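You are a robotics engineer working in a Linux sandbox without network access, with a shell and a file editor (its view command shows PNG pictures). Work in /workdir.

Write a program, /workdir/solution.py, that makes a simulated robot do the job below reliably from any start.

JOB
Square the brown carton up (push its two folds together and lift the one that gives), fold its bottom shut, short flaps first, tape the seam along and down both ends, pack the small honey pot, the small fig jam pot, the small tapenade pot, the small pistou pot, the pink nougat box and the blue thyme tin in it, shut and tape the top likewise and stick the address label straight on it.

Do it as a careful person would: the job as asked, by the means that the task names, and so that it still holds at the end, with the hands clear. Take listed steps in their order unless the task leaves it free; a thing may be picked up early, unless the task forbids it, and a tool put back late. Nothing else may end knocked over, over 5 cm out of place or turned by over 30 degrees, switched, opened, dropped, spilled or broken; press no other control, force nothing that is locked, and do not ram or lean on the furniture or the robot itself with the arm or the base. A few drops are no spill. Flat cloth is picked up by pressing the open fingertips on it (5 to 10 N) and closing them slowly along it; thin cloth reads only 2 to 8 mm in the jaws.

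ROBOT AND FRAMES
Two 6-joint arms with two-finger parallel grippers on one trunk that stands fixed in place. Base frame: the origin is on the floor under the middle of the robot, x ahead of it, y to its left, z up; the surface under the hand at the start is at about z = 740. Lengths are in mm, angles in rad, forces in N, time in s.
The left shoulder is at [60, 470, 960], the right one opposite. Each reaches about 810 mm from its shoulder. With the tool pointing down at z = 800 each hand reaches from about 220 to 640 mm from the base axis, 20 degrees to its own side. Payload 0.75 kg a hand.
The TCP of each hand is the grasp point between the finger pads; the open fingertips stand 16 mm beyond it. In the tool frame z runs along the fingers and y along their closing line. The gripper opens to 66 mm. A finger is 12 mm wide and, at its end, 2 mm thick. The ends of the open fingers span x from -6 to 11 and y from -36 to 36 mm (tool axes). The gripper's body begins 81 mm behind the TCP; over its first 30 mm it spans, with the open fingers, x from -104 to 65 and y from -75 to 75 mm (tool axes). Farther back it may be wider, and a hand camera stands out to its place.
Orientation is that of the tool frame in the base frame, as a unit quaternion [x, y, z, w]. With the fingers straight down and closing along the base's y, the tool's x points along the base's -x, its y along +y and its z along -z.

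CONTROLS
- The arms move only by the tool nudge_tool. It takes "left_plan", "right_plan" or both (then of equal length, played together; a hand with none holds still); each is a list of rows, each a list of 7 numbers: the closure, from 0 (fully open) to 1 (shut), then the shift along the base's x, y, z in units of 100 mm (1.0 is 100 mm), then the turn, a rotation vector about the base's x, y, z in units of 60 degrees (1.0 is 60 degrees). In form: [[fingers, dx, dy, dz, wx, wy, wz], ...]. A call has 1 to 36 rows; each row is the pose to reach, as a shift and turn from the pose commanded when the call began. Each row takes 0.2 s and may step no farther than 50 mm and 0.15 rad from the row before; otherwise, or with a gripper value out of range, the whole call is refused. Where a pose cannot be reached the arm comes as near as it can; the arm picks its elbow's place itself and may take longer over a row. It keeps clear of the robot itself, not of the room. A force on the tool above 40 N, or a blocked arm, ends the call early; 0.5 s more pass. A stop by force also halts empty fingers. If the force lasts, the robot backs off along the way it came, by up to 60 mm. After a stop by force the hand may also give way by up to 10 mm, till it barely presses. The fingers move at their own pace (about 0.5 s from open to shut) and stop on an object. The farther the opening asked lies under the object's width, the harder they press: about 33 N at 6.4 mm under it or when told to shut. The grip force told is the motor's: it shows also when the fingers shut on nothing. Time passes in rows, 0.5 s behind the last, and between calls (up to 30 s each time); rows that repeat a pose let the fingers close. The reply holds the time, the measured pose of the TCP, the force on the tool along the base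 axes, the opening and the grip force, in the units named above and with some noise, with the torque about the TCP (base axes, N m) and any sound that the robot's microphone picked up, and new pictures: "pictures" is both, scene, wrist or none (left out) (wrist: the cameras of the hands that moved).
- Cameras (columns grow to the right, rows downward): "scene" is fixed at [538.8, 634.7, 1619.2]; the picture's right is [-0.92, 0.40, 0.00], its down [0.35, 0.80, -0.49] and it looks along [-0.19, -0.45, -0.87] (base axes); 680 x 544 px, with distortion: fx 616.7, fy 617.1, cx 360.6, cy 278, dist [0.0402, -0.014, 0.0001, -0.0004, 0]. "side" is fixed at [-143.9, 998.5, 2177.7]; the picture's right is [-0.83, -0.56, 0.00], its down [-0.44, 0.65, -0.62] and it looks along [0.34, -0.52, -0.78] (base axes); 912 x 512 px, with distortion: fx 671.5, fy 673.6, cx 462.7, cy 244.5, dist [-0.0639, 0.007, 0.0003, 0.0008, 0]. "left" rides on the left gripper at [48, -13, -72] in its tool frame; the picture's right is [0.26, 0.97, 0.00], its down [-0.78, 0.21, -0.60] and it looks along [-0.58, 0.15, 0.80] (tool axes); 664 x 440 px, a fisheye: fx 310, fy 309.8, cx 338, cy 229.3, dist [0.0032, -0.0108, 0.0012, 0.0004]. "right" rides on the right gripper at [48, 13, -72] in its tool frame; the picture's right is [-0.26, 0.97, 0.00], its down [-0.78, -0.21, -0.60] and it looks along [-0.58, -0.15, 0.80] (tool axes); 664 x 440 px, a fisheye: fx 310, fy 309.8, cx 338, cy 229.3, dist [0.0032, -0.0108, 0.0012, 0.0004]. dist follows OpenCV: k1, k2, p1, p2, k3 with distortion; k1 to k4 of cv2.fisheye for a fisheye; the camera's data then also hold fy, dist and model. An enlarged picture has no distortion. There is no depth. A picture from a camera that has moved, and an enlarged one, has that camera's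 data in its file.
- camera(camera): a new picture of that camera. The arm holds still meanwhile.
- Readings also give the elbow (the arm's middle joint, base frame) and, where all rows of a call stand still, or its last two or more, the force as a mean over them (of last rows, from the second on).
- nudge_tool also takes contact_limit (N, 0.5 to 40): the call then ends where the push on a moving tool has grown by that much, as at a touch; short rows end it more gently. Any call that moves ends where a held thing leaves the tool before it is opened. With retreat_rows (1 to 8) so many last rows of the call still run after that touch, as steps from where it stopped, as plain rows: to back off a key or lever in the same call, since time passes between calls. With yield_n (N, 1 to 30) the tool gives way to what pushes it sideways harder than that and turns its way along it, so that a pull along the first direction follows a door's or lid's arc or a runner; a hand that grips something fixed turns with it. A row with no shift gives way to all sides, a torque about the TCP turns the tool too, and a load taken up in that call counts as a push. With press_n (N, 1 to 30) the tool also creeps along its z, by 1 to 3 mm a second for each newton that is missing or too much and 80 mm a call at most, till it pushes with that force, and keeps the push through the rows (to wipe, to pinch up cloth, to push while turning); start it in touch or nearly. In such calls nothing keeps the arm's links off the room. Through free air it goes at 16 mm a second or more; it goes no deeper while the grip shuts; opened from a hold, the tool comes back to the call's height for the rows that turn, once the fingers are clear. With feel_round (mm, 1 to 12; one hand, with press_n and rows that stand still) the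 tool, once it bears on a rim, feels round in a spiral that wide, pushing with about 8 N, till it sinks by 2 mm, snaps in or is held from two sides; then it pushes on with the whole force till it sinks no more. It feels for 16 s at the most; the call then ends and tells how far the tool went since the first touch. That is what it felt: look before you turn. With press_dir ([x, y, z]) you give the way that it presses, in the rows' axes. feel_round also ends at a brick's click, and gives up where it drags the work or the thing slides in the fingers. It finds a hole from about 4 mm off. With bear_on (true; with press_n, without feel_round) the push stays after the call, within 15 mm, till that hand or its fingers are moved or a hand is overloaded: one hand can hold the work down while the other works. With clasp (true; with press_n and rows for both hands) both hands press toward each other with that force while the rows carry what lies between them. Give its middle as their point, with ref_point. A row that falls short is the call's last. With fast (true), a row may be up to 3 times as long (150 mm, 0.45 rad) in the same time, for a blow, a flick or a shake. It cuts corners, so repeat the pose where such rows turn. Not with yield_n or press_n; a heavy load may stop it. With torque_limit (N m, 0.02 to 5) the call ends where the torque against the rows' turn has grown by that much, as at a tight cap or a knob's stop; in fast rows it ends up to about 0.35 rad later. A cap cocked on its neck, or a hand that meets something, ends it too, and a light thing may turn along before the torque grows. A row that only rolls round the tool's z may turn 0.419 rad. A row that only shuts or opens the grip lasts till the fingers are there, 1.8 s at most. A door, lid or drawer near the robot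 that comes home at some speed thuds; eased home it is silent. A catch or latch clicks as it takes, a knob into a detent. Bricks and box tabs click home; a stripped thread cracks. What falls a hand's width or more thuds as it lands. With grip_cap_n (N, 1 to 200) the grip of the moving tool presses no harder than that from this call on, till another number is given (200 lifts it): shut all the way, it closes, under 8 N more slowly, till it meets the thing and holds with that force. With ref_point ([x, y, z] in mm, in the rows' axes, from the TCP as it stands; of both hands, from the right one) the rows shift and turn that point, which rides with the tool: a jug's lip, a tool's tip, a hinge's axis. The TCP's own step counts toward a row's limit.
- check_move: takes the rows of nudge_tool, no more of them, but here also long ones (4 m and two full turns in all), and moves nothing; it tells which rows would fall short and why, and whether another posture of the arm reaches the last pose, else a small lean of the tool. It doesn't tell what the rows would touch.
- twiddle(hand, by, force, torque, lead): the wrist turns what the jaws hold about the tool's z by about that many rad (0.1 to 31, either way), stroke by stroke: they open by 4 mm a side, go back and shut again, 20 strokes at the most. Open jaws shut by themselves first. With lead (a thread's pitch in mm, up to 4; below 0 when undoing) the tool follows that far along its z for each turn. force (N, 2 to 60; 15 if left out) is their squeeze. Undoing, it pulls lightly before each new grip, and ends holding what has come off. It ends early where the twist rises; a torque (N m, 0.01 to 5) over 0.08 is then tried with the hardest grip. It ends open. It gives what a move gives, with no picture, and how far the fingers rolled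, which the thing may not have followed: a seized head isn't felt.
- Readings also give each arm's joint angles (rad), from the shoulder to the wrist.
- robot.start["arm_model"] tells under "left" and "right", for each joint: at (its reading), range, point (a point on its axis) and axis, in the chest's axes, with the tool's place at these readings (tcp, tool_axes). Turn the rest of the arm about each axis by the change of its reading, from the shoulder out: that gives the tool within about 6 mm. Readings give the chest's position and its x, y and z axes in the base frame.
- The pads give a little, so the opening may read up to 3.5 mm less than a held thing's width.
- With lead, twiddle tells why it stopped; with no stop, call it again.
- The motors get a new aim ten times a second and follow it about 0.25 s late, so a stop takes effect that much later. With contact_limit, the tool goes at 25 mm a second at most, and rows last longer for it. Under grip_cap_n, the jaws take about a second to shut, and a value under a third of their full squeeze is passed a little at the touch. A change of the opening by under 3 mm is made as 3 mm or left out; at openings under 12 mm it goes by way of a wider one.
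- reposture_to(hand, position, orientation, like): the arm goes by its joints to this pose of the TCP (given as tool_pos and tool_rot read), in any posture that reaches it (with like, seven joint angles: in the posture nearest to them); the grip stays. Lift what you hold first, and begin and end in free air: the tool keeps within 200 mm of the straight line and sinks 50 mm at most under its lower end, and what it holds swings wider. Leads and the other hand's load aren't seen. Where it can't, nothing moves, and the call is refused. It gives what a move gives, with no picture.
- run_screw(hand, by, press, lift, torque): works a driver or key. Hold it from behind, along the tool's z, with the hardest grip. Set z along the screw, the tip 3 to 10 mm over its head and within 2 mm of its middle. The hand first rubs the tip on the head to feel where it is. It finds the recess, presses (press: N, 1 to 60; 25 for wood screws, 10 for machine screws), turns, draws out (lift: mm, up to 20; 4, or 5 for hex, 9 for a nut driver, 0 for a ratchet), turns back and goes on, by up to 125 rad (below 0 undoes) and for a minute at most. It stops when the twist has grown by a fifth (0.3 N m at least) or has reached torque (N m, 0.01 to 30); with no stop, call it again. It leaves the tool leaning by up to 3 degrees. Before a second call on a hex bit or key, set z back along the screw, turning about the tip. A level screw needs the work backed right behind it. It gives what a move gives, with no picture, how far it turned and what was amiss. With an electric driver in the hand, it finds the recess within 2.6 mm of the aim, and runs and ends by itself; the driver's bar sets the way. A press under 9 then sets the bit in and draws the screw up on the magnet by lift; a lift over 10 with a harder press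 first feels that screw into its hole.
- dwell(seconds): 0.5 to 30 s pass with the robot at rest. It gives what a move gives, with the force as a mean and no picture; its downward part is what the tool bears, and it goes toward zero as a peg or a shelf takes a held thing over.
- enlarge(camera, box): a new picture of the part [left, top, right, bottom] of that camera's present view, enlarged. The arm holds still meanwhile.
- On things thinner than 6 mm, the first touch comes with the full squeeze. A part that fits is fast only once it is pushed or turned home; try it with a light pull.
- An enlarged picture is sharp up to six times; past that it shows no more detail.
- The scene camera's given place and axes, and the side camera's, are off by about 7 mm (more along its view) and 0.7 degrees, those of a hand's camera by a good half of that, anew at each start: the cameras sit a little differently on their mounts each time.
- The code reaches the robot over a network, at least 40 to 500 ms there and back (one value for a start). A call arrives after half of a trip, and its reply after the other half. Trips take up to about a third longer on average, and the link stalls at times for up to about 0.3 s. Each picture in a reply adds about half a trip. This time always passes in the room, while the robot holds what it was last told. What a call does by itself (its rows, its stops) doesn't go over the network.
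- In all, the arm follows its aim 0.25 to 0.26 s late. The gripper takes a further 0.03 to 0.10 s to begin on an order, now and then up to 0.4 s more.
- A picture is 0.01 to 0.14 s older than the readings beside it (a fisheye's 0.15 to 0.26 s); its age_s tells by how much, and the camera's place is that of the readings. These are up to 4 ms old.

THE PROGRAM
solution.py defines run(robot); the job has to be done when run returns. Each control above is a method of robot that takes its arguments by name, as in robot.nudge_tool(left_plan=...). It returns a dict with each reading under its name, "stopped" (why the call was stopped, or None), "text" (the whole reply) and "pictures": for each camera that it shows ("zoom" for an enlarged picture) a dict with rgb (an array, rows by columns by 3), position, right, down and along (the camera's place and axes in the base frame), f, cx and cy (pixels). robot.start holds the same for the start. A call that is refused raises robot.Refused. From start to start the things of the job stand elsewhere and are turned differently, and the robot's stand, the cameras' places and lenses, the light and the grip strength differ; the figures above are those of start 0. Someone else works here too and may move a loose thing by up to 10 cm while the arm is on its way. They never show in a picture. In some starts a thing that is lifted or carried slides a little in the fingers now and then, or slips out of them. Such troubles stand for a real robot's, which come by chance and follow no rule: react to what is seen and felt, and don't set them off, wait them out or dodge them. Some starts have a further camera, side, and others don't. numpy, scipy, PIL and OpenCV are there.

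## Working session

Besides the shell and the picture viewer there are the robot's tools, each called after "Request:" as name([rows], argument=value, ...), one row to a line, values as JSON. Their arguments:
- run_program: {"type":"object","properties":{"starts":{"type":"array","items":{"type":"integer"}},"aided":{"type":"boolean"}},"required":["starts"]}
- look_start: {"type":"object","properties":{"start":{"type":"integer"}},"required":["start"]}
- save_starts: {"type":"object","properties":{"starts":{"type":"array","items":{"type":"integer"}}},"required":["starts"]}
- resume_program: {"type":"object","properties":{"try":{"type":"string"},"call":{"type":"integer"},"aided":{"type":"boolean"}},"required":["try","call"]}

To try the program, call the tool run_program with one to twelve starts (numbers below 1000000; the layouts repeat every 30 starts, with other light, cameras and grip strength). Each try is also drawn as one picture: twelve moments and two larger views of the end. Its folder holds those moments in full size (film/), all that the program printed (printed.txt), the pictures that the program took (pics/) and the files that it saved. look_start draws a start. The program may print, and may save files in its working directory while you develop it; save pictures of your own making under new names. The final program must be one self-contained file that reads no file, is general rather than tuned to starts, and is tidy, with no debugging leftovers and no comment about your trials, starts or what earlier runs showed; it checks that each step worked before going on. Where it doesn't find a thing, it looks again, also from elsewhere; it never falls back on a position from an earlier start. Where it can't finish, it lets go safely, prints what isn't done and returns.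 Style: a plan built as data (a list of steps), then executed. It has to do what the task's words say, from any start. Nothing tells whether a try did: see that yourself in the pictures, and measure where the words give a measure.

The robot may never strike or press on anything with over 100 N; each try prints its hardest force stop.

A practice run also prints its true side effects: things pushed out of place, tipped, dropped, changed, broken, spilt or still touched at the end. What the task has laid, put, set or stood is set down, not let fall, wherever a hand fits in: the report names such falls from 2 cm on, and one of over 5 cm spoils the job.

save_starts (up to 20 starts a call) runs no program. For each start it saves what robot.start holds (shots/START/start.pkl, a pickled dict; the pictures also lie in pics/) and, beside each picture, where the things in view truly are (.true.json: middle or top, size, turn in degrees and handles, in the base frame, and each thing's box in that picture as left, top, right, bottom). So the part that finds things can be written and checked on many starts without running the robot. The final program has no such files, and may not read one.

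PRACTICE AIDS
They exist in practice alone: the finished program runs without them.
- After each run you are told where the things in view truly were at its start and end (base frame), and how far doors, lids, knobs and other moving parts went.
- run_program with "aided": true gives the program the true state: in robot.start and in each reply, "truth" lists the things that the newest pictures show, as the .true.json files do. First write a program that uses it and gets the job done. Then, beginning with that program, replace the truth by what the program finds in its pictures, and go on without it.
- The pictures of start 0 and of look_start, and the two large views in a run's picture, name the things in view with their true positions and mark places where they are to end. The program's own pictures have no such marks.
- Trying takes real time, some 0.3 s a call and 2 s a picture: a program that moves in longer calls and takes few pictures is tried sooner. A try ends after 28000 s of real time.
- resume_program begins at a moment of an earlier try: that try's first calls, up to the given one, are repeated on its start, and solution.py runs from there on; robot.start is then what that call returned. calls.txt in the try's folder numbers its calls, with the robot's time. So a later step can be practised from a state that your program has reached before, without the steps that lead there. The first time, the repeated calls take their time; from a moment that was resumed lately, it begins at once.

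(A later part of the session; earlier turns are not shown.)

```bash
cd /workdir && cat lib/d_things.py lib/e_sight.py
```

```text
# ---------------------------------------------------------------- the things

LONG, WIDE, FLAP, CARD = 105.0, 95.0, 96.0, 3.5  # half the inner length and width, flap length, thickness of the card
RIM, SHORT_RIM = 45.5, 42.0  # creases of the long and the short flaps, from the walls' middle
FLAPS = ('far', 'near', 'left', 'right')
LYING = rot(Y, -90) @ rot(Z, 90)  # on its left wall, with its bottom toward the robot
DOWN = aim(-Z, -X)


class Carton:
    """The carton at rest on the table. Its x runs along the seam and its z to the end that is worked on, whose flaps
    are bent in by the angles upper; those of the other end are open or shut. Skew is its angle out of square."""

    def __init__(self, place, axes, upper=(0, 0, 0, 0), lower=0, skew=0):
        self.axes, self.flaps, self.lower, self.skew = axes, dict(zip(FLAPS, upper)), lower, skew
        self.middle = np.zeros(3)
        self.middle = vec(*place[:2], TABLE - min(c[2] - abs(A[2]) @ half for c, A, half in self.boxes()))

    def but(self, place=None, axes=None, skew=None, **flaps):
        return Carton(self.middle if place is None else place, self.axes if axes is None else axes,
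                      {**self.flaps, **flaps}.values(), self.lower, self.skew if skew is None else skew)

    def at(self, *p):
        return self.middle + self.axes @ vec(*p)

    def wall(self, name):
        """A wall's middle, its axes (level, upward, outward) and its half sizes."""
        lean, s = vec(sin(self.skew), cos(self.skew), 0), 1 if name in ('far', 'left') else -1
        middle, out, half = (LONG * X, vec(lean[1], -lean[0], 0), (WIDE, SHORT_RIM)) if name in FLAPS[:2] else (WIDE * lean, Y, (LONG, RIM))
        axes = np.array([vec(-out[1], out[0], 0) * s, Z, out * s]).T
        return self.at(*s * (middle + out * CARD / 2)), self.axes @ axes, vec(*half, CARD / 2)

    def flap(self, name, angle=None, end=1):
        """The middle of a flap's crease and its axes: along the crease, along the flap, outward."""
        middle, axes, half = self.wall(name)
        axes = axes * [end, end, 1]
        return middle + axes[:, 1] * half[1], axes @ hinge(0, -np.radians(self.flaps[name] if angle is None else angle))

    def boxes(self):
        parts = [self.wall(name) for name in FLAPS]
        for name, (_, _, half) in zip(FLAPS, parts[:4]):
            for crease, axes in (self.flap(name), self.flap(name, self.lower, -1)):
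                parts.append((crease + axes[:, 1] * FLAP / 2, axes, vec(half[0] - 3, FLAP / 2, CARD / 2)))
        return parts


def frame(place, z=TABLE):
    """Origin and axes of a level thing at a place (x, y, heading)."""
    return vec(place[0], place[1], z), rot(Z, place[2])


def flat_boxes(place):
    """The flat carton; its place is that of the wall that lies on the table between y = -105 and 105."""
    return [box((-142, -295, 0), (142, 105, 14), *frame(place))]


# The label's place is its middle, with its free end toward -x.
LABEL_TOP, LABEL_HALF = TABLE + 75, (55, 46)


def feeder_boxes(place):
    return [box((-31, -60, -75), (87, 60, 0), *frame(place, LABEL_TOP)), box((-55, -46, -2), (55, 46, 0), *frame(place, LABEL_TOP))]


# The gun's frame: origin in the roller's middle, x from the handle to the roller, y to the blade's side, z up as it lies.
GUN_LEVEL, GUN_HOLD, ROLLER = TABLE + 29, vec(-198, 33.5, -5), 12
GUN_GRIP = aim(-cos(20) * Z - sin(20) * X, -X)
GUN_BOXES = [box((-162, 3, -25), (-52, 113, 29)), box((-295, 21, -16), (-167, 46, 16)), box((-178, 10, -29), (-60, 66, -26)),
             box((-60, -8, -29), (12, 27, 25))]
RING = np.array([[cos(a), sin(a), 0] for a in range(0, 360, 10)])
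GUN_RIM = np.vstack([RING * 55 + vec(-107, 58, z) for z in (-25, 25)] + [RING * 12 + z * Z for z in (-27, 25)]
                    + [[(-178, 74, -29), (-178, 18, -29), (-10, -4, -29), (-12, 25.5, 25), (-12, 25.5, -27)]]
                    + [[(-295, y, z) for y in (21, 46) for z in (-16, 16)]])


def gun_boxes(place):
    origin, axes = frame(place, GUN_LEVEL)
    return [(origin + axes @ middle, axes, half) for middle, _, half in GUN_BOXES]


POT = vec(49, 49, 42)
GOODS = {'honey pot': POT, 'fig jam pot': POT, 'tapenade pot': POT, 'pistou pot': POT,
         'nougat box': vec(70, 40, 28), 'thyme tin': vec(62, 45, 34)}
BOARD = TABLE + 8


def good_box(name, place, foot=BOARD):
    half = GOODS[name] * (.45 if GOODS[name] is POT else .5)
    return box((-half[0], -half[1], 0), (half[0], half[1], GOODS[name][2]), *frame(place, foot))


# ---------------------------------------------------------------- pictures from the hands' cameras

def cast(origin, rays, boxes):
    """How far each ray goes until it meets one of the boxes."""
    best = np.full(len(rays), np.inf)
    for middle, axes, half in boxes:
        o, d = (origin - middle) @ axes, rays @ axes + 1e-9
        a, b = (-half - o) / d, (half - o) / d
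        enter, leave = np.minimum(a, b).max(1), np.maximum(a, b).min(1)
        best = np.where((enter < leave) & (enter > 0), np.minimum(enter, best), best)
    return best


def sample(image, uv):
    flat = np.vstack([uv.reshape(-1, 2), [0, 0]]).astype(np.float32)[:, None]
    parts = [cv2.remap(image, flat[k:k + 30000], None, cv2.INTER_LINEAR) for k in range(0, len(flat), 30000)]
    return np.concatenate(parts)[:-1].reshape(uv.shape[:-1] + image.shape[2:])


class View:
    """A fisheye picture, the joint readings that go with it, and which of its pixels the robot does not hide."""

    def __init__(self, arm, other, picture):
        self.arm, self.q = arm, arm.q
        p, R = arm.read_pose(arm.q)
        self.mount = R.T @ (picture['position'] - p), R.T @ np.array([picture[k] for k in ('right', 'down', 'along')]).T
        self.focus, self.centre, self.dist = vec(picture['f'], picture['fy']), vec(picture['cx'], picture['cy']), picture['dist']
        self.rgb = cv2.GaussianBlur(picture['rgb'].astype(np.float32), (0, 0), .7)
        self.camera = self.pose()
        self.free = np.ones(self.rgb.shape[:2], np.float32)
        self.grid = np.stack(np.meshgrid(*[np.arange(1.5, n, 4) for n in self.free.shape[::-1]]), -1)
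        p, R = arm.pose()
        fingers = [(p + R @ c, R, half + 1.5) for name, (c, _, half) in hand_boxes(arm.side, arm.gap).items() if 'finger' in name]
        own = self.covered(fingers) & (cv2.erode(self.rgb.max(-1), np.ones((7, 7)))[2::4, 2::4] < 100)
        self.hide(own | self.covered(other.boxes()) | (norm(self.grid - self.centre) > 1.04 * self.focus[0]))

    def covered(self, boxes):
        """Which points of the picture's grid show one of these boxes."""
        return np.isfinite(cast(self.camera[0], self.rays(self.grid.reshape(-1, 2)), boxes)).reshape(self.grid.shape[:2])

    def hide(self, points):
        self.free = self.free * cv2.resize(np.float32(~points), self.free.shape[::-1], interpolation=cv2.INTER_NEAREST)

    def pose(self, errors=None):
        e = self.arm.errors if errors is None else errors
        p, R = self.arm.pose(self.q, e)
        return p + R @ (self.mount[0] + e[12:15]), R @ expm(np.radians(e[15:18])) @ self.mount[1]

    def stretch(self, angle):
        return 1 + sum(k * np.minimum(angle, 1.3) ** (2 * n + 2) for n, k in enumerate(self.dist))

    def project(self, points, camera=None):
        origin, axes = camera or self.camera
        d = (points - origin) @ axes
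        r = norm(d[..., :2]) + 1e-9
        angle = np.arctan2(r, d[..., 2])
        return self.centre + self.focus * d[..., :2] * (angle * self.stretch(angle) / r)[..., None]

    def rays(self, uv):
        xy = (uv - self.centre) / self.focus
        r = angle = norm(xy) + 1e-9
        for _ in range(5):
            angle = r / self.stretch(angle)
        return np.column_stack([xy * (np.sin(angle) / r)[:, None], np.cos(angle)]) @ self.camera[1].T

    def across(self, points, along, out):
        """Where edge points lie in the picture, and the unit steps across their edges there, toward out."""
        uv = self.project(points)
        step = unit(self.project(points + along) - uv)[:, ::-1] * [1, -1]
        return uv, step * np.sign(((self.project(points + out) - uv) * step).sum(1))[:, None]

    def trace(self, uv, step, like, reach):
        """For each expected edge point: how far along its step a thing of this likeness ends, or nan."""
        s = np.arange(-reach - 4, reach + 5)
        line = uv[:, None] + step[:, None] * s[:, None]
        rgb, free = sample(self.rgb, line), sample(self.free, line) > .99
        alike = like(rgb)
        change = np.pad(norm(rgb[:, 2:] - rgb[:, :-2]), ((0, 0), (1, 1)))
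        inside, outside = (alike[:, :-8] + alike[:, 1:-7]) / 2, (alike[:, 8:] + alike[:, 7:-1]) / 2
        strength = change[:, 4:-4] * inside * np.clip(1.05 + 2 / reach - outside, 0, 1) * free[:, :-8] * free[:, 8:]
        best, rows = (strength * (1 - .4 * (s[4:-4] / reach) ** 2)).argmax(1), np.arange(len(uv))
        near = best[:, None] + 4 + np.arange(-2, 3)
        weight = change[rows[:, None], near] ** 3 + 1e-6
        return np.where(strength[rows, best] > 12, (weight * s[near]).sum(1) / weight.sum(1), np.nan)


class Match:
    """Edges that were expected in a view, and where they were found."""

    def __init__(self, view, edges, like, reach):
        uv, step = view.across(*edges)
        off = view.trace(uv, step, like, reach)
        self.view, self.used, self.count = view, np.isfinite(off), (sample(view.free, uv - 5 * step) * sample(view.free, uv + 5 * step) > .9).sum()
        self.step, self.found = step[self.used], (uv + step * off[:, None])[self.used]
        self.hits = (abs(off[self.used]) < 1.5).sum()
        self.share = self.hits / max(self.count, 30)

    def misfit(self, points, camera=None):
        return ((self.view.project(points[self.used], camera) - self.found) * self.step).sum(1)


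def ramp(x, low, high):
    return np.clip((x - low) / (high - low), 0, 1)


def tints(rgb):
    """Red over green and green over blue as shares of the brightness, and the brightness."""
    r, g, b = np.moveaxis(rgb, -1, 0)
    return (r - g) / (r + g + b + 30), (g - b) / (r + g + b + 30), (r + g + b) / 3


def brown(rgb):
    warm, yellow, light = tints(rgb)
    return ramp(warm, -.02, 0) * ramp(warm + yellow, .04, .08) * ramp(light, 20, 35)


def hsv(rgb):
    """Hue in degrees from red, saturation, and value."""
    r, g, b = np.moveaxis(rgb, -1, 0)
    return np.degrees(np.arctan2(1.732 * (g - b), 2 * r - g - b)), 1 - (rgb.min(-1) + 2) / (rgb.max(-1) + 2), rgb.max(-1)


def dark(rgb):
    return ramp(rgb.max(-1), 150, 70)


def polygon(corners, step=10):
    """Edge points of a level polygon that runs counterclockwise: places, directions along and outward."""
    corners, parts = np.array(corners, float), []
    for a, b in zip(corners, np.roll(corners, -1, 0)):
        if norm(b - a) > 12:
            t = np.linspace(4, norm(b - a) - 4, int(norm(b - a) / step) + 2)[:, None]
            parts.append(np.stack([a + t * unit(b - a), 0 * t + unit(b - a), 0 * t + np.cross(unit(b - a), Z)]))
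    return np.concatenate(parts, 1)


def rectangle(x, y, z, step):
    return polygon([(-x, -y, z), (x, -y, z), (x, y, z), (-x, y, z)], step)


def moved(edges, place):
    """Edges of a thing at a place (x, y, heading)."""
    out = edges @ rot(Z, place[2]).T
    out[0, :, :2] += place[:2]
    return out


def refine(x, spread, measure, reaches, centre=None):
    """Robust Gauss-Newton. measure(x, reach) looks for edges and gives their misfit as a function of x."""
    x, centre = np.array(x, float), np.array(x if centre is None else centre, float)
    for reach in reaches:
        misfit = measure(x, reach)
        r = misfit(x)
        J = np.array([(misfit(x + d) - r) / .01 for d in np.diag(.01 * spread)]).T
        step = np.zeros(len(x))
        for scale in np.maximum(.7, reach / vec(2, 3, 4, 6, 6, 6)):
            W = J.T / (1 + ((r + J @ step) / scale) ** 2) / (4 + scale ** 2)
            step = -np.linalg.solve(W @ J + np.eye(len(x)), W @ r + (x - centre) / spread)
        x = x + step * spread
    return x


def places(place, span, steps):
    """A grid of level shifts and a row of headings that cover a span round a place."""
    grid = [np.linspace(-s, s, 2 * int(np.ceil(s / d)) + 1) + p for p, s, d in zip(place, span, steps)]
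    return np.stack(np.meshgrid(grid[0], grid[1], 0), -1).reshape(-1, 1, 3), grid[2]


def search(view, edges, like, place, span, width):
    """The place (x, y, heading) within a span of the given one at which a thing's outline best parts its colour from the rest."""
    radius = norm(edges[0, :, :2]).max()
    shifts, turns = places(place, span, vec(1, 1, np.degrees(1 / radius)) * width * .7)
    edges, scores = edges[:, ::edges.shape[1] // 70 + 1], np.zeros((len(turns), len(shifts)))
    blur = width * view.focus[0] / norm(view.camera[0] - vec(*place[:2], edges[0, :, 2].mean())) / 2.5
    image = cv2.GaussianBlur((like(view.rgb) - .5) * view.free, (0, 0), blur)
    for k, turn in enumerate(turns):
        points, _, out = edges @ rot(Z, turn).T
        for sign in (1, -1):
            scores[k] += sign * sample(image, view.project(points - sign * width * out + shifts)).mean(1)
    k, n = np.unravel_index(scores.argmax(), scores.shape)
    return vec(*shifts[n, 0, :2], turns[k])
```

```bash
cd /workdir && cat lib/e_view.py
```

```text
# ---------------------------------------------------------------- the carton in a picture

def card_edges(carton):
    """Points on the rims of both faces of every piece of card: the piece's number, and place, along and outward in its own axes."""
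    pieces, parts = [], []
    for k, (_, _, (x, y, z)) in enumerate(carton.boxes()):
        for face in (-z, z):
            parts.append(rectangle(x, y, face, 11))
            parts[-1][2, :, 2] = np.sign(face)
            pieces += [k] * parts[-1].shape[1]
    return np.array(pieces), np.concatenate(parts, 1)


def placed(boxes, pieces, edges):
    """Such edges in the base frame."""
    middles, axes = (np.array([b[k] for b in boxes])[pieces] for k in (0, 1))
    out = np.einsum('nij,knj->kni', axes, edges)
    out[0] += middles
    return out


def outline(view, boxes, pieces, edges):
    """Which of the edges show as a piece's contour, the ways outward from them, and which of them have no card behind them."""
    eye, (points, along, corner) = view.camera[0], placed(boxes, pieces, edges)
    out = unit(np.cross(points - eye, along))
    out *= np.sign((out * corner).sum(1))[:, None]
    own = placed(boxes, pieces, edges[[0, 2]] * [[[1, 1, 1]], [[0, 0, 1]]])[1]
    contour = ((out * own).sum(1) > 0) & ((out * (corner - own)).sum(1) > 0)
    behind = np.min([cast(eye, unit(points + d * out - eye), boxes) for d in (1, 5)], 0) - norm(points - eye)
    seen = contour & (behind > 25)
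    return seen, np.stack([points, along, out])[:, seen], np.isinf(behind[seen])


def card_colour(view, boxes):
    """A likeness for card in this picture's light, taken from where the boxes are expected."""
    uv = view.project(np.vstack([box_skin((middle, axes, .8 * half)) for middle, axes, half in boxes]))
    rgb = sample(view.rgb, uv)
    hue, saturation, _ = hsv(np.vstack([rgb[brown(rgb) * sample(view.free, uv) > .9], [190, 150, 100]]))
    (reddest, usual), palest = np.percentile(hue, (20, 50)), np.percentile(saturation, 20)

    def like(rgb):
        hue, saturation, value = hsv(rgb)
        return ramp(hue - reddest, -6, -2.5) * ramp(hue - usual, 26, 14) * ramp(saturation / palest, .5, .75) * ramp(value, 15, 30)

    return like


def fit_carton(view, carton, like, reaches):
    """Move the carton and its open flaps until its contours lie on those in the picture. Gives it and the share that does."""
    pieces, edges = card_edges(carton)
    loose, shares = [name for name in FLAPS if carton.flaps[name] != 90], []
    slack = 4 if carton.lower == 0 and carton.axes[2, 2] < .5 else 1

    def make(x):
        return carton.but(carton.middle[:2] + x[:2], rot(Z, x[2]) @ carton.axes, x[3], **dict(zip(loose, x[4:])))

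    def measure(x, reach):
        seen, shown, outer = outline(view, make(x).boxes(), pieces, edges)
        shares.append(Match(view, shown[:, outer], like, reach).share)
        use = outer | (reach < 9)
        match, use = Match(view, shown[:, use], like, reach), np.flatnonzero(seen)[use]
        return lambda x: match.misfit(placed(make(x).boxes(), pieces[use], edges[:1, use])[0])

    x = vec(0, 0, 0, carton.skew, *[carton.flaps[name] for name in loose])
    x = refine(x, vec(20, 20, 8, slack, *[2] * len(loose)), measure, reaches, x * [1, 1, 1, slack > 1, *[1] * len(loose)])
    return make(x), shares[-1]


def flap_angle(view, carton, like, name):
    """A flap's angle: the given one, unless its contour is missing there and clear at another."""
    pieces, edges = card_edges(carton)
    own = (pieces == 4 + 2 * FLAPS.index(name)) & (edges[0, :, 1] > -FLAP / 2)

    def fit(angle):
        match = Match(view, outline(view, carton.but(**{name: angle}).boxes(), pieces[own], edges[:, own])[1], like, 3)
        return match.hits / max(match.count, 8), angle

    share, angle = fit(carton.flaps[name])
    if angle == 90 or share > .25:
        return angle
    return max([(.6, angle)] + [fit(a) for a in np.arange(-20, 85, 1.5)])[1]


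def match_carton(view, carton):
    """Such a fit after a search for the carton's place and its flaps' angles."""
    reaches, like = (22, 16, 11, 8, 6, 4, 3, 3), card_colour(view, carton.boxes())
    best, share = fit_carton(view, carton, like, reaches)
    if share < .74:
        _, edges, outer = outline(view, carton.boxes(), *card_edges(carton))
        edges = edges[:, outer]
        edges[0, :, :2] -= carton.middle[:2]
        place = search(view, edges, like, vec(*carton.middle[:2], 0), (110, 110, 24), 14)
        other, other_share = fit_carton(view, carton.but(place, rot(Z, place[2]) @ carton.axes), like, reaches)
        best = other if other_share > share + .1 else best
    return fit_carton(view, best.but(**{name: flap_angle(view, best, like, name) for name in FLAPS}), like, reaches[3:])


def place_carton(view, expected, guesses):
    """The carton as the picture shows it: as expected, unless another guess fits clearly better. None if it is not seen clearly."""
    best, share = match_carton(view, expected)
    for guess in guesses:
        other, other_share = match_carton(view, guess)
        if other_share > share + .08:
            best, share = other, other_share
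    return best if share > .74 else None


# ---------------------------------------------------------------- the flat carton and the tape gun in a picture

def match_edges(view, edges, like, place, span, width):
    """The share of a thing's edges that is found, and its place near the given one. The edges are a function of the place."""
    def measure(x, reach):
        own = edges(x)
        matches.append(Match(view, moved(own, x), like, reach))
        return lambda x: matches[-1].misfit(moved(own, x)[0])

    matches = []
    found = refine(search(view, edges(place), like, place, span, width), vec(15, 15, 8), measure, (16, 12, 8, 6, 4, 3, 3))
    return matches[-1].share * (matches[-1].count > 25), found


def fit_edges(*args):
    share, found = match_edges(*args)
    return found if share > .62 else None


def place_flat(view, place):
    return fit_edges(view, lambda _: FLAT_EDGES, card_colour(view, flat_boxes(place)), place, (110, 110, 30), 14)


def contour(eye, corners):
    """The edge points of a convex body's outline as seen from an eye."""
    middle = corners.mean(0)
    seen = (corners - eye) @ aim(middle - eye, X + Y)
    hull = corners[cv2.convexHull(np.float32(1000 * seen[:, :2] / seen[:, 2:]), returnPoints=False)[:, 0]]
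    parts = []
    for a, b in zip(hull, np.roll(hull, -1, 0)):
        count = round(norm(b - a) / 5)
        for p in a + np.outer((np.arange(count) + .5) / max(count, 1), b - a):
            out = unit(np.cross(p - eye, b - a))
            parts.append([p, unit(b - a), out * np.sign(out @ (p - middle))])
    return np.stack(parts, 1)


def red(rgb):
    hue, saturation, value = hsv(rgb)
    return ramp(abs(hue + 2), 22, 14) * ramp(saturation, .08, .2) * ramp(value, 25, 45)


GUN_RED = [np.array([(x, 33 + y * a, GUN_LEVEL + z * b) for x in (-292, -165.7) for y, z in ((11, 12), (8.6, 17.9), (2.8, 20.3))
                     for a in (-1, 1) for b in (-1, 1)]), RING * 37.8 + vec(-105.7, 60, GUN_LEVEL + 26.8)]


def place_gun(view, place, span):
    """The gun's place, from its red handle and hub."""
    def edges(place):
        origin, axes = frame(place, 0)
        return np.concatenate([contour((view.camera[0] - origin) @ axes, part) for part in GUN_RED], 1)

    return fit_edges(view, edges, red, place, span, 7)


# ---------------------------------------------------------------- the goods, by the labels on their tops, and the address label

def colours(rgb):
    """Red against green, yellow against blue and, counting less, brightness; a change of light only shifts these."""
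    return np.log(rgb + 12) @ np.float32([[1, .5, .2], [-1, .5, .2], [0, -1, .2]])


def label_fits(view, place, level, span, half, ground, contrast, pixel, step):
    """Search a level plane for a white rectangle on a ground whose colour differs from it by this contrast.
    Gives the best separate fits as (correlation, place)."""
    size = norm(vec(*half)) + 18
    r, n = int(size / pixel), int(span[0] / pixel)
    x, y = np.meshgrid(*[np.arange(-n - r, n + r + 1) * pixel] * 2)
    uv = view.project(np.stack([x + place[0], y + place[1], 0 * x + level], -1))
    blur = pixel * view.focus[0] / norm(view.camera[0] - vec(*place[:2], level)) / 3
    rgb = cv2.morphologyEx(sample(cv2.GaussianBlur(view.rgb, (0, 0), blur), uv), cv2.MORPH_CLOSE, np.ones((int(2.3 / pixel + .5) * 2 + 1,) * 2))
    free, image = sample(view.free, uv), colours(rgb)
    layers = [free * layer for layer in (1, image @ np.float32(unit(contrast)), (image ** 2).sum(-1), *np.moveaxis(image, -1, 0))]
    x, y = (a[n:n + 2 * r + 1, n:n + 2 * r + 1] for a in (x, y))
    turns, scores = place[2] + np.arange(-span[2], span[2] + .1, step), []
    for turn in turns:
        u, v = x * cos(turn) + y * sin(turn), y * cos(turn) - x * sin(turn)
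        label = np.float32(ramp(np.maximum(abs(u) - half[0], abs(v) - half[1]), pixel, -pixel))
        mask = np.maximum(label, np.float32(ramp(ground(u, v), 0, -2 * pixel)))
        area, total, squares, *sums = (cv2.matchTemplate(layer, mask, cv2.TM_CCORR) + 1e-3 for layer in layers)
        inner, inner_total = (cv2.matchTemplate(layer, label, cv2.TM_CCORR) for layer in layers[:2])
        spread = np.maximum(squares - sum(s * s for s in sums) / area, 0) + mask.sum() * .02 ** 2
        scores.append((total * inner / area - inner_total) * np.sqrt(abs(area) / mask.sum() / spread / np.maximum(inner - inner ** 2 / area, 1)))
    best, turn = np.max(scores, 0), turns[np.argmax(scores, 0)]
    peaks = np.argwhere(best == cv2.dilate(best, np.ones((r, r))))
    return sorted(((best[j, i], (place[0] + (i - n) * pixel, place[1] + (j - n) * pixel, turn[j, i])) for j, i in peaks), reverse=True)


def find_labels(view, place, level, span, half, ground, contrast, count):
    """The likeliest places of such a label, searched coarsely and then finely."""
    pixel = np.sqrt(norm(vec(*half))) / 2.4
    return [label_fits(view, rough, level, (2 * pixel, 2 * pixel, 9), half, ground, contrast, pixel / 3.5, 1.5)[0]
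            for _, rough in label_fits(view, place, level, span, half, ground, contrast, pixel, 9)[:count]]


LID_CONTRAST = {'honey pot': (9, 138, -29), 'fig jam pot': (49, -32, -38), 'tapenade pot': (7, 3, -73), 'pistou pot': (-49, 25, -40),
                'nougat box': (18, 4, -6), 'thyme tin': (-31, -47, -13)}
LID_LABEL = {'nougat box': (14, 18), 'thyme tin': (12.5, 20)}
PALE = ('honey pot', 'nougat box')  # their tops burn out in strong light
# Each one's hue, the tolerance on it, and its least saturation and its greatest value.
BODY_COLOUR = {'honey pot': (47, 14, .07, 255), 'fig jam pot': (-38, 28, .15, 255), 'tapenade pot': (20, 45, 0, 120),
               'pistou pot': (100, 24, .2, 255), 'nougat box': (-8, 22, .07, 255), 'thyme tin': (-152, 25, .33, 255)}


def own_colour(name, rgb):
    (hue, saturation, value), (middle, tolerance, least, most) = hsv(rgb), BODY_COLOUR[name]
    return ramp(saturation * (abs(wrap(hue - middle)) - tolerance), 3, 0) * ramp(saturation - least, -.04, 0) * ramp(value - most, 30, 0)


def place_body(view, name, place, span, foot, attitudes):
    """The middle and the axes of one of the goods, by its outline. It rests at this height in one of these attitudes."""
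    size = GOODS[name]
    rim = RING[::3] * size / 2 if size is POT else np.array([(x, y, 0) for x in (-.5, .5) for y in (-.5, .5)]) * size
    corners = np.vstack([rim - size * Z / 2, rim + size * Z / 2])

    def like(rgb):
        white = ramp(rgb[..., 0] - rgb.max(-1), -14, -5) * ramp(rgb.min(-1) / (rgb.max(-1) + 30), .55, .75)
        return np.maximum(own_colour(name, rgb), .7 * white)

    def edges(points):
        return lambda x: contour((view.camera[0] - frame(x, 0)[0]) @ rot(Z, x[2]), points)

    def fit(attitude, turn):
        height = foot + abs(attitude[2]) @ size / 2
        body = edges(corners @ attitude.T + height * Z)
        share, found = match_edges(view, body, like, rough + turn * Z, (12, 12, 8), 5)
        points, _, out = moved(body(found), found)
        coloured = own_colour(name, sample(view.rgb, view.project(points - 2.5 * out))).mean() > .2
        return share * (coloured or span < 50), vec(*found[:2], height), rot(Z, found[2]) @ attitude

    rough = vec(*place[:2], 0)
    ball = 24 * RING[::3] @ aim(view.camera[0] - rough - foot * Z, X + Y).T + (foot + 20) * Z
    rough = search(view, edges(ball)(rough), like, rough, (span, span, 0), 10)
    share, *pose = max((fit(attitude, turn) for attitude in attitudes for turn in range(0, 180, 180 if size is POT and attitude is EYE3 else 20)),
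                       key=lambda option: option[0])
    return pose if share > .62 else None


def place_burnt(view, name, place, span, foot):
    """The place of one of the goods that stands upright, in light that leaves its top plain white."""
    pose = place_body(view, name, place, span, foot, [EYE3])
    if pose is None or np.median(hsv(sample(view.rgb, view.project(pose[0] + GOODS[name] * Z / 2 + 8 * RING)))[1]) > .2:
        return None
    return vec(*pose[0][:2], heading(pose[1][:, 0]))


def place_good(view, name, place, span, foot):
    """The place of one of the goods that stands at this height; a pot has no heading."""
    size, half, contrast = GOODS[name], LID_LABEL.get(name, (18.5, 10.5)), LID_CONTRAST[name]
    x, y = size[:2] / 2
    rim, edge = np.stack([RING * 23.7, RING]) if size is POT else rectangle(x, y, 0, 5)[[0, 2]], rectangle(*half, 0, 3)[[0, 2]]
    edge = edge[:, edge[1, :, int(size is POT)] != 0]

    def top(u, v):
        return np.hypot(u, v) - 23 if size is POT else np.maximum(abs(u) - x, abs(v) - y) + 1

    def judge(score, found):
        """The correlation, marked down unless a rim lies all round, the label is white, and the top's colour begins at its edges."""
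        origin, axes = frame(found, foot + size[2])
        uv = [view.project(origin + (points + d * out) @ axes.T) for points, out in (rim, edge) for d in (-3.3, 3.3)]
        inside, outside, label, ground = (colours(sample(view.rgb, p)) for p in uv)
        tint, agreement = np.median(label, 0), unit(ground - label + 1e-6) @ unit(contrast)
        return score * (ramp(np.percentile(norm(inside - outside), 25), .04, .12) * ramp(np.percentile(agreement, 20), .5, .94)
                        * ramp(abs(tint[0] - .07), .33, .21) * ramp(abs(tint[1] - .2), .45, .3) * ramp(sample(view.free, uv[0]).mean(), .5, .8)
                        * (name not in PALE or own_colour(name, sample(view.rgb, uv[3])).mean() > .2))

    fits = find_labels(view, vec(*place[:2], 0), foot + size[2], (span, span, 90), half, top, contrast, 2 + span // 50)
    score, found = max((judge(*fit), fit[1]) for fit in fits)
    if score < (.38 if span > 50 else .3):
        found = place_burnt(view, name, place, span, foot) if name in PALE else None
    return None if found is None else vec(*found[:2], wrap(found[2], 180) * (size is not POT))


def place_fallen(view, name, place, span, foot, lid):
    """The middle and the axes of one of the goods that may lie any way up. On its side, its top is taken to face toward lid."""
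    pose = place_body(view, name, place, span, foot, [EYE3, rot(Y, 90), rot(X, 90)][:2 if GOODS[name] is POT else 3])
    if pose is None:
        return None
    middle, axes = pose
    if axes[2, 2] > .5:
        lid = -Z if place_good(view, name, middle, 30, foot) is None else Z
    return middle, axes @ rot(Y, 180 * (axes[:, 2] @ lid < 0))


def place_label(view, place, span, level=LABEL_TOP):
    """The address label's place at a level: where a rectangle of its size is whiter inside than outside all along its rim."""
    rim = rectangle(*LABEL_HALF, level, 7)
    white = np.log(cv2.morphologyEx(view.rgb[..., 2], cv2.MORPH_CLOSE, np.ones((5, 5))) + 12)
    white[view.free < .5] = np.nan

    def steps(turn, shifts, width):
        points, _, out = rim @ rot(Z, turn).T
        inside, outside = (sample(white, view.project(points + s * width * out + shifts)) for s in (-1, 1))
        return np.nan_to_num(inside - outside)

    for width, enough in ((6, .08), (2.5, .15), (1.2, .3)):
        shifts, turns = places(place, span, [.7 * width] * 3)
        scores = np.array([np.tanh(steps(turn, shifts, width) / enough).mean(1) for turn in turns])
        k, n = np.unravel_index(scores.argmax(), scores.shape)
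        place, span = vec(*shifts[n, 0, :2], turns[k]), [1.3 * width] * 3
    return place if (steps(turns[k], shifts[n], 3.5) > .06).mean() > .77 else None


# ---------------------------------------------------------------- the tape

def roller_aside(view, carton, x, z, expected):
    """How far the gun's roller, z above the carton, lies beside the seam, by its black rim; as expected if that is not seen."""
    arc = np.array([(-12.3 * cos(a), -25, RIM + 2 + ROLLER + z + 12.3 * sin(a)) for a in range(-32, 65, 8)])
    grid = np.stack(np.meshgrid(x + np.arange(-14, 14.1, .7), np.arange(-45, 40, .7), 0), -1).reshape(-1, 1, 3)
    light = np.log(view.rgb[..., 0] + 12)
    inner, rim, outer = (sample(light, view.project(carton.middle + (grid + arc + y * Y) @ carton.axes.T)) for y in (3.5, 0, -4))
    score = np.clip(np.minimum(inner, outer) - rim, -.2, .8).mean(1)
    return grid[score.argmax(), 0, 1] if score.max() > .25 else expected


def top_aside(view, carton):
    """How far the carton's top lies to the left of its expected place, by its right edge; 0 if that is not seen."""
    edge, shifts = np.array([vec(x, -WIDE - CARD / 2, RIM + 2) for x in range(-60, 81, 10)]), np.arange(-36, 37)
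    uv = view.project(carton.middle + (edge + shifts[:, None, None] * Y) @ carton.axes.T)
    card = card_colour(view, carton.boxes())(sample(view.rgb, uv)).mean(1)
    steps = card[8:] - card[:-8]
    return np.average(shifts[4:-4], weights=np.maximum(steps - .8 * steps.max(), 0)) if steps.max() > .5 else 0


def is_taped(view, carton, part):
    """True if both edges of a strip of tape are seen all along the seam, or well down the near or the far wall; else None."""
    if part == 'seam':
        line, facing = [vec(x, 0, RIM + 2) for x in range(-80, 81, 10)], Z
    else:
        facing = X if part == 'far' else -X
        line = [(LONG + CARD) * facing + (RIM - z) * Z for z in range(8, 37, 4)]
    if unit(view.camera[0] - carton.at(*line[0])) @ carton.axes @ facing < .12:
        return None
    uv = view.project(carton.middle + (np.array(line)[:, None] + np.outer(np.arange(-47, 48), Y)) @ carton.axes.T)
    image, free = cv2.blur(colours(sample(view.rgb, uv))[..., :2], (5, 1)), sample(view.free, uv)
    step = (image[:, 8:] - image[:, :-8]) * (free[:, 8:] * free[:, :-8])[..., None]
    edges = np.sqrt(np.maximum(-(step[:, :-48] * step[:, 48:]).sum(-1), 0))
    strip = cv2.dilate(edges, np.ones((1, 9)))[:, np.minimum(edges, .15).sum(0).argmax()]
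    return True if (strip < .045).sum() <= (part == 'seam') else None
```

```bash
cd /workdir && cat lib/f_eyes.py lib/h_plan.py lib/i_run.py
```

```text
# ---------------------------------------------------------------- finding things

def flat_edges():
    """The outline of the flat carton's upper layer, with the slots between its flaps."""
    half = [(42, 105.4), (42, 102.3), (138.5, 102.3), (138.5, -82.2), (48, -82.2), (48, -88.3), (142.3, -88.3),
            (142.3, -292.7), (45.5, -292.7), (45.5, -295.5)]
    return polygon([(x, y, TABLE + np.interp(y, (-85, 105), (13.5, 7))) for x, y in [(-x, y) for x, y in half] + half[::-1]], 8)


def finger_edges():
    """The two edges that the hand's camera sees of each open finger, in the tool's frame."""
    t = np.linspace(.12, 1, 14)[:, None]
    lines = (vec(4.96, 29.98, 12), vec(-4.14, 32.35, -14), -X - Y), (vec(11.6, 31.16, 12), vec(17.14, 41.55, -14), X + Y)
    return np.concatenate([np.stack([a + (b - a) * t, unit(b - a) + 0 * t, out + 0 * t]) * [1, s, 1] for a, b, out in lines for s in (-1, 1)], 1)


FLAT_EDGES, FINGER_EDGES = flat_edges(), finger_edges()
ARM_SPREAD = vec(1, 1, 1, 2, 2, 4, 4, 4, 4, .4, .4, .4, .4, .4, .4, .2, .2, .2)


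def fit_camera(view, camera, edges, like, spread):
    """Shift and turn a camera until the edges lie on those in its picture. Gives the change and the match."""
    view, found = copy.copy(view), []

    def nudged(x):
        return camera[0] + x[:3], expm(np.radians(x[3:])) @ camera[1]

    def measure(x, reach):
        view.camera = nudged(x)
        found.append(Match(view, edges, like, reach))
        return lambda x: found[-1].misfit(edges[0], nudged(x))

    x = refine(np.zeros(6), spread, measure, (25, 18, 12, 8, 5, 3, 3))
    return x, found[-1]


def camera_mount(views):
    """How a hand's camera is off its given place, from where it sees the open fingers."""
    view = copy.copy(views[0])
    view.rgb, view.free = np.mean([v.rgb for v in views], 0), np.ones_like(view.free)
    return fit_camera(view, view.mount, FINGER_EDGES, dark, vec(2.6, 2.6, 2.6, .15, .15, .15))[0]


def find_flat(view, place, span):
    """The flat carton's rough place, and its outline in this picture."""
    place = search(view, FLAT_EDGES, brown, place, span, 14)
    return place, fit_camera(view, view.camera, moved(FLAT_EDGES, place), brown, vec(20, 20, 20, 4, 4, 4))[1]


def calibration(matches, mounts, place):
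    """The errors of both arms and the flat carton's place that explain all views of it, and each view's misfit."""
    def misfits(x):
        points, errors = moved(FLAT_EDGES, x[36:])[0], dict(zip(HANDS, (x[:18], x[18:36])))
        return [m.misfit(points, m.view.pose(errors[m.view.arm.name])) for m in matches]

    x = np.r_[np.zeros(12), mounts['left'], np.zeros(12), mounts['right'], place]
    x = refine(x, np.r_[ARM_SPREAD, ARM_SPREAD, 50, 50, 20], lambda *_: lambda x: np.concatenate(misfits(x)), (200, 60, 20, 6, 3, 3))
    return dict(zip(HANDS, (x[:18], x[18:36]))), x[36:], np.array([np.median(abs(r)) for r in misfits(x)])


# Views of the flat carton that tell the joints' errors apart: azimuth, elevation, distance, roll, wrist posture.
CALIBRATION_VIEWS = [(140, 55, 260, 150, 0), (200, 35, 390, 90, 0), (110, 40, 340, 120, 0), (120, 45, 390, 15, 0),
                     (130, 35, 410, -105, 1), (90, 40, 390, 165, 1), (80, 35, 400, -75, 1)]


class Eyes(Rig):
    """Takes the hands' cameras to where they see things, and keeps what is known of these."""

    def __init__(self, robot):
        super().__init__(robot)
        self.flat = self.carton = self.gun = self.label = None
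        self.goods, self.packed, self.spots, self.guesses = {}, {}, [], []

    def viewpoint(self, hand, point, azimuth, elevation, distance, roll, pitch=24):
        """The pose from which a hand's camera looks at a point; the azimuth runs from ahead round the hand's own side."""
        s = SIDE[hand]
        away = vec(cos(elevation) * cos(azimuth), s * cos(elevation) * sin(azimuth), sin(elevation))
        R = aim(-away, Z) @ rot(Z, roll * s) @ rot(Y, pitch)
        return point + away * distance - R @ vec(48, 0, -72), R, 0

    def view(self, hand):
        self.call('dwell', seconds=.5)
        return View(self.arms[hand], self.arms[OTHER[hand]], self.call('camera', camera=hand)['pictures'][hand])

    def look(self, hand, point, azimuth, elevation, distance):
        """A view of a point from about this direction, from a place that is easy to get to."""
        arm, options = self.arms[hand], []
        for a, e, roll in product((0, -20, 20, -45, 45), (0, -12, 12, -24), range(0, 360, 30)):
            pose = self.viewpoint(hand, point, azimuth + a, elevation + e, distance, roll, 18)
            try:
                postures = arm.joints(*pose[:2])
            except Trouble:
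                continue
            options += [(abs(a) / 30 + abs(e) / 12 + abs(sin(roll)) / 2 + norm(q - arm.q) / 2, wrist, q, pose) for wrist, q in enumerate(postures)
                        if (q > LIMITS[:, 0] + .15).all() and (q < LIMITS[:, 1] - .15).all() and abs(q[4]) > .3 and .75 < q[2] < 2.6]
        boxes = self.obstacles(hand)
        for _, wrist, q, pose in sorted(options, key=lambda o: o[0]):
            if arm.room(q[None], boxes, 66).min() > 28:
                self.travel(hand, pose, wrist=wrist)
                return self.view(hand)
        raise Trouble(f'the {hand} hand has no place to look from')

    def find(self, what, measure, hand, point, azimuth, elevation, distance):
        """Look from one direction after another till measure makes something of a view."""
        for turn, rise, farther in ((0, 0, 1), (-55, -10, 1.1), (50, -15, 1.1), (0, 15, 1.4), (-80, -25, 1.4), (-120, 5, 1.2), (20, -30, 1.3)):
            try:
                found = measure(self.look(hand, point, azimuth + turn, min(elevation + rise, 88), distance * farther))
            except Trouble:
                continue
            if found is not None:
                return found
        raise Trouble(f'{what} is not to be seen')

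    def calibrate(self):
        """Find the flat carton and use it as the target that shows how the arms' readings are off."""
        self.things['unknown'] = [box((150, -1000, TABLE), (1100, 1000, TABLE + 90))]
        place, span = vec(420, 95, 5), (110, 110, 30)
        place, _ = find_flat(self.view('right'), place, span)
        matches, mounts = [], {}
        for hand in HANDS[::-1]:
            views = []
            for *where, wrist in CALIBRATION_VIEWS:
                origin, axes = frame(place)
                try:
                    self.travel(hand, self.viewpoint(hand, origin - 95 * axes[:, 1], *where), wrist=wrist)
                except Trouble:
                    continue
                views.append(self.view(hand))
                match = find_flat(views[-1], place, (110, 110, 30))[1]
                if match.share > .45:
                    matches.append(match)
            if sum(m.view.arm.name == hand for m in matches) < 4:
                raise Trouble(f'the {hand} camera did not see the flat carton')
            mounts[hand] = camera_mount(views)
            self.travel(hand, self.viewpoint(hand, vec(450, 380 * SIDE[hand], 770), 180, 75, 300, 180))
        errors, self.flat, misfits = calibration(matches, mounts, place)
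        if np.sort(misfits)[-2] > 1.6:
            raise Trouble('the views of the flat carton disagree')
        for hand, arm in self.arms.items():
            arm.errors = errors[hand]
            arm.goal = arm.pose()
        self.things['carton'] = flat_boxes(self.flat)

    def survey(self):
        """Find the label on its feeder, the tape gun, and the goods on their board."""
        self.label = self.find('the label', lambda view: place_label(view, vec(500, -290, 0), (130, 110, 35)), 'right', vec(500, -285, LABEL_TOP), 180, 70, 420)
        self.things['feeder'] = feeder_boxes(self.label)
        self.see_gun(self.label + vec(80, -190, 0), (110, 80, 35), 380)
        for name in GOODS:
            if name not in self.goods:
                self.see_good(name, np.mean([*self.goods.values()], 0) if self.goods else vec(430, 410, 0), 420)
        self.spots = [place[:2] for place in self.goods.values()]
        middle, size, turn = cv2.minAreaRect(np.float32(self.spots))
        half = vec(*size) / 2 + 45
        self.things['board'] = [box((*-half, 0), (*half, BOARD - TABLE), *frame((*middle, turn)))]
        del self.things['unknown']

    def expect(self, carton):
        self.carton, self.things['carton'] = carton, carton.boxes()
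        return carton

    def see_flat(self):
        origin, axes = frame(self.flat)
        self.flat = self.find('the flat carton', lambda view: place_flat(view, self.flat), 'right', origin - 95 * axes[:, 1], 150, 58, 330)
        self.things['carton'] = flat_boxes(self.flat)
        return self.flat

    def see_carton(self, hand):
        point = vec(*self.carton.middle[:2], (TABLE + max(b[0][2] for b in self.carton.boxes()) + 55) / 2)

        def seen_by(hand):
            return self.find('the carton', lambda view: place_carton(view, self.carton, self.guesses), hand, point, 125, 50, 420)

        try:
            self.expect(seen_by(hand))
        except Trouble:
            other = self.arms[OTHER[hand]]
            if len(other.cargo) or other.push.any():
                raise
            self.expect(seen_by(other.name))
        self.guesses = []
        return self.carton

    def see_gun(self, place, span, distance):
        origin, axes = frame(place, GUN_LEVEL)
        self.gun = self.find('the tape gun', lambda view: place_gun(view, place, span), 'right', origin + axes @ vec(-160, 40, 0), 150, 65, distance)
        self.things['gun'] = gun_boxes(self.gun)

    def see_good(self, name, place, distance):
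        """Find one of the goods near a place, and note where the others are that are not packed yet."""
        def hidden(view, other):
            return sample(view.free, view.project(25 * RING + vec(*self.goods[other][:2], BOARD + GOODS[other][2]))).min() < .5

        def measure(view):
            known = [other for other in self.goods if other != name]
            seen = {other: place_good(view, other, self.goods.get(other, place), 120 if other in known else 200, BOARD)
                    for other in GOODS if other not in self.packed and not (other in known and hidden(view, other))}
            for other, found in seen.items():
                if found is not None:
                    self.goods[other], self.things[other] = found, [good_box(other, found)]
            return seen[name]

        return self.find(f'the {name}', measure, 'left', vec(*place[:2], BOARD + 30), 170, 70, distance)

    def see_fallen(self, name, lid):
        """Find one of the goods anywhere on its side of the table and any way up, from afar and then from close by."""
        def seen(place, span, distance):
            def measure(view):
                view.hide(view.covered(self.obstacles(but=('table', 'board', 'card', name))))
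                return place_fallen(view, name, place, span, foot, lid)

            foot = BOARD if box_distance(vec(*place[:2], BOARD - 1), self.things['board'][0]) < 0 else TABLE
            return self.find(f'the {name}', measure, 'left', vec(*place[:2], foot + 20), 150, 70, distance)

        return seen(seen(vec(430, 360), 280, 440)[0], 30, 240)

# ---------------------------------------------------------------- the plan

def both(*row):
    return {'left': row, 'right': row}


PLAN = [
    ('find the flat carton', 'calibrate', {}),
    ('find the goods, the tape gun and the label', 'survey', {}),
    ('slide the flat carton clear', 'slide_flat', {}),
    ('square the carton up', 'square', {}),
    ('stand it on its top', 'tip', dict(place=vec(410, 30), axes=rot(Z, 90), contact=(0, -40, 0))),
    ('fold the short bottom flaps', 'fold_short', dict(most=128, tilts=both(45, 45, 38, 16), lean=both(0, 0, 0, 0), aside=both(0, 0, 0, 0))),
    ('turn the seam away from the robot', 'swing', dict(place=vec(402, -48))),
    ('fold the long bottom flaps', 'fold_long', dict(tilt=75, most=82, eye=1)),
    ('take the tape gun', 'take_gun', {}),
    ('tape the bottom', 'tape', dict(weight=25, lead=4, pitch=38)),
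    ('put the tape gun back', 'stow_gun', {}),
    ('turn to the top', 'other_end', {}),
    ('lay the carton on its end wall', 'tip', dict(place=vec(390, 0), axes=rot(Y, 90), contact=(-40, 0, -15))),
    ('stand it on its bottom', 'tip', dict(place=vec(392, 28), axes=EYE3, contact=(-45, 0, 30))),
    ('push it toward the goods', 'shove', dict(hand='right', place=vec(398, 75), slope=30)),
    ('pack the honey pot', 'pack', dict(name='honey pot', spot=(65, -31), grips=[(342, 21, -8)])),
    ('pack the fig jam pot', 'pack', dict(name='fig jam pot', spot=(65, 31), grips=[(30, 24, 4)])),
    ('pack the tapenade pot', 'pack', dict(name='tapenade pot', spot=(7, -33), grips=[(150, -18, 12)])),
    ('pack the pistou pot', 'pack', dict(name='pistou pot', spot=(7, 33), grips=[(210, -18, -12)])),
    ('pack the nougat box', 'pack', dict(name='nougat box', spot=(-62, -27), grips=[(180, 9, 12), (0, -30, -10)])),
    ('pack the thyme tin', 'pack', dict(name='thyme tin', spot=(-62, 27), grips=[(180, 9, -12), (0, -30, 10)])),
    ('bend the left top flap out of the way', 'spread', {}),
    ('fold the short top flaps', 'fold_short', dict(most=112, tilts={'left': (0, -3, 0, 6), 'right': (35, 37, 36, 32)},
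                                                    lean={'left': (20, 10, 3, 3), 'right': (20, 15, 7, 7)},
                                                    aside={'left': (15, -8, -4, -4), 'right': (-20, -10, -7, -7)})),
    ('push the carton toward the tape gun', 'shove', dict(hand='left', place=vec(400, -28), slope=13)),
    ('fold the long top flaps', 'fold_long', dict(tilt=60, most=61, eye=-1)),
    ('take the tape gun', 'take_gun', {}),
    ('tape the top', 'tape', dict(weight=20, lead=10, pitch=42)),
    ('put the tape gun back', 'stow_gun', {}),
    ('stick the label on', 'stick_label', {}),
    ('take the hands away', 'park', dict(hands=HANDS)),
]


def run(robot):
    job = Job(robot)
    for k, step in enumerate(PLAN):
        if not job.attempt(*step):
            job.give_up()
            print('Not done:', '; '.join(title for title, _, _ in PLAN[k:]))
            return
    print('The carton is packed, taped and labelled.')
```

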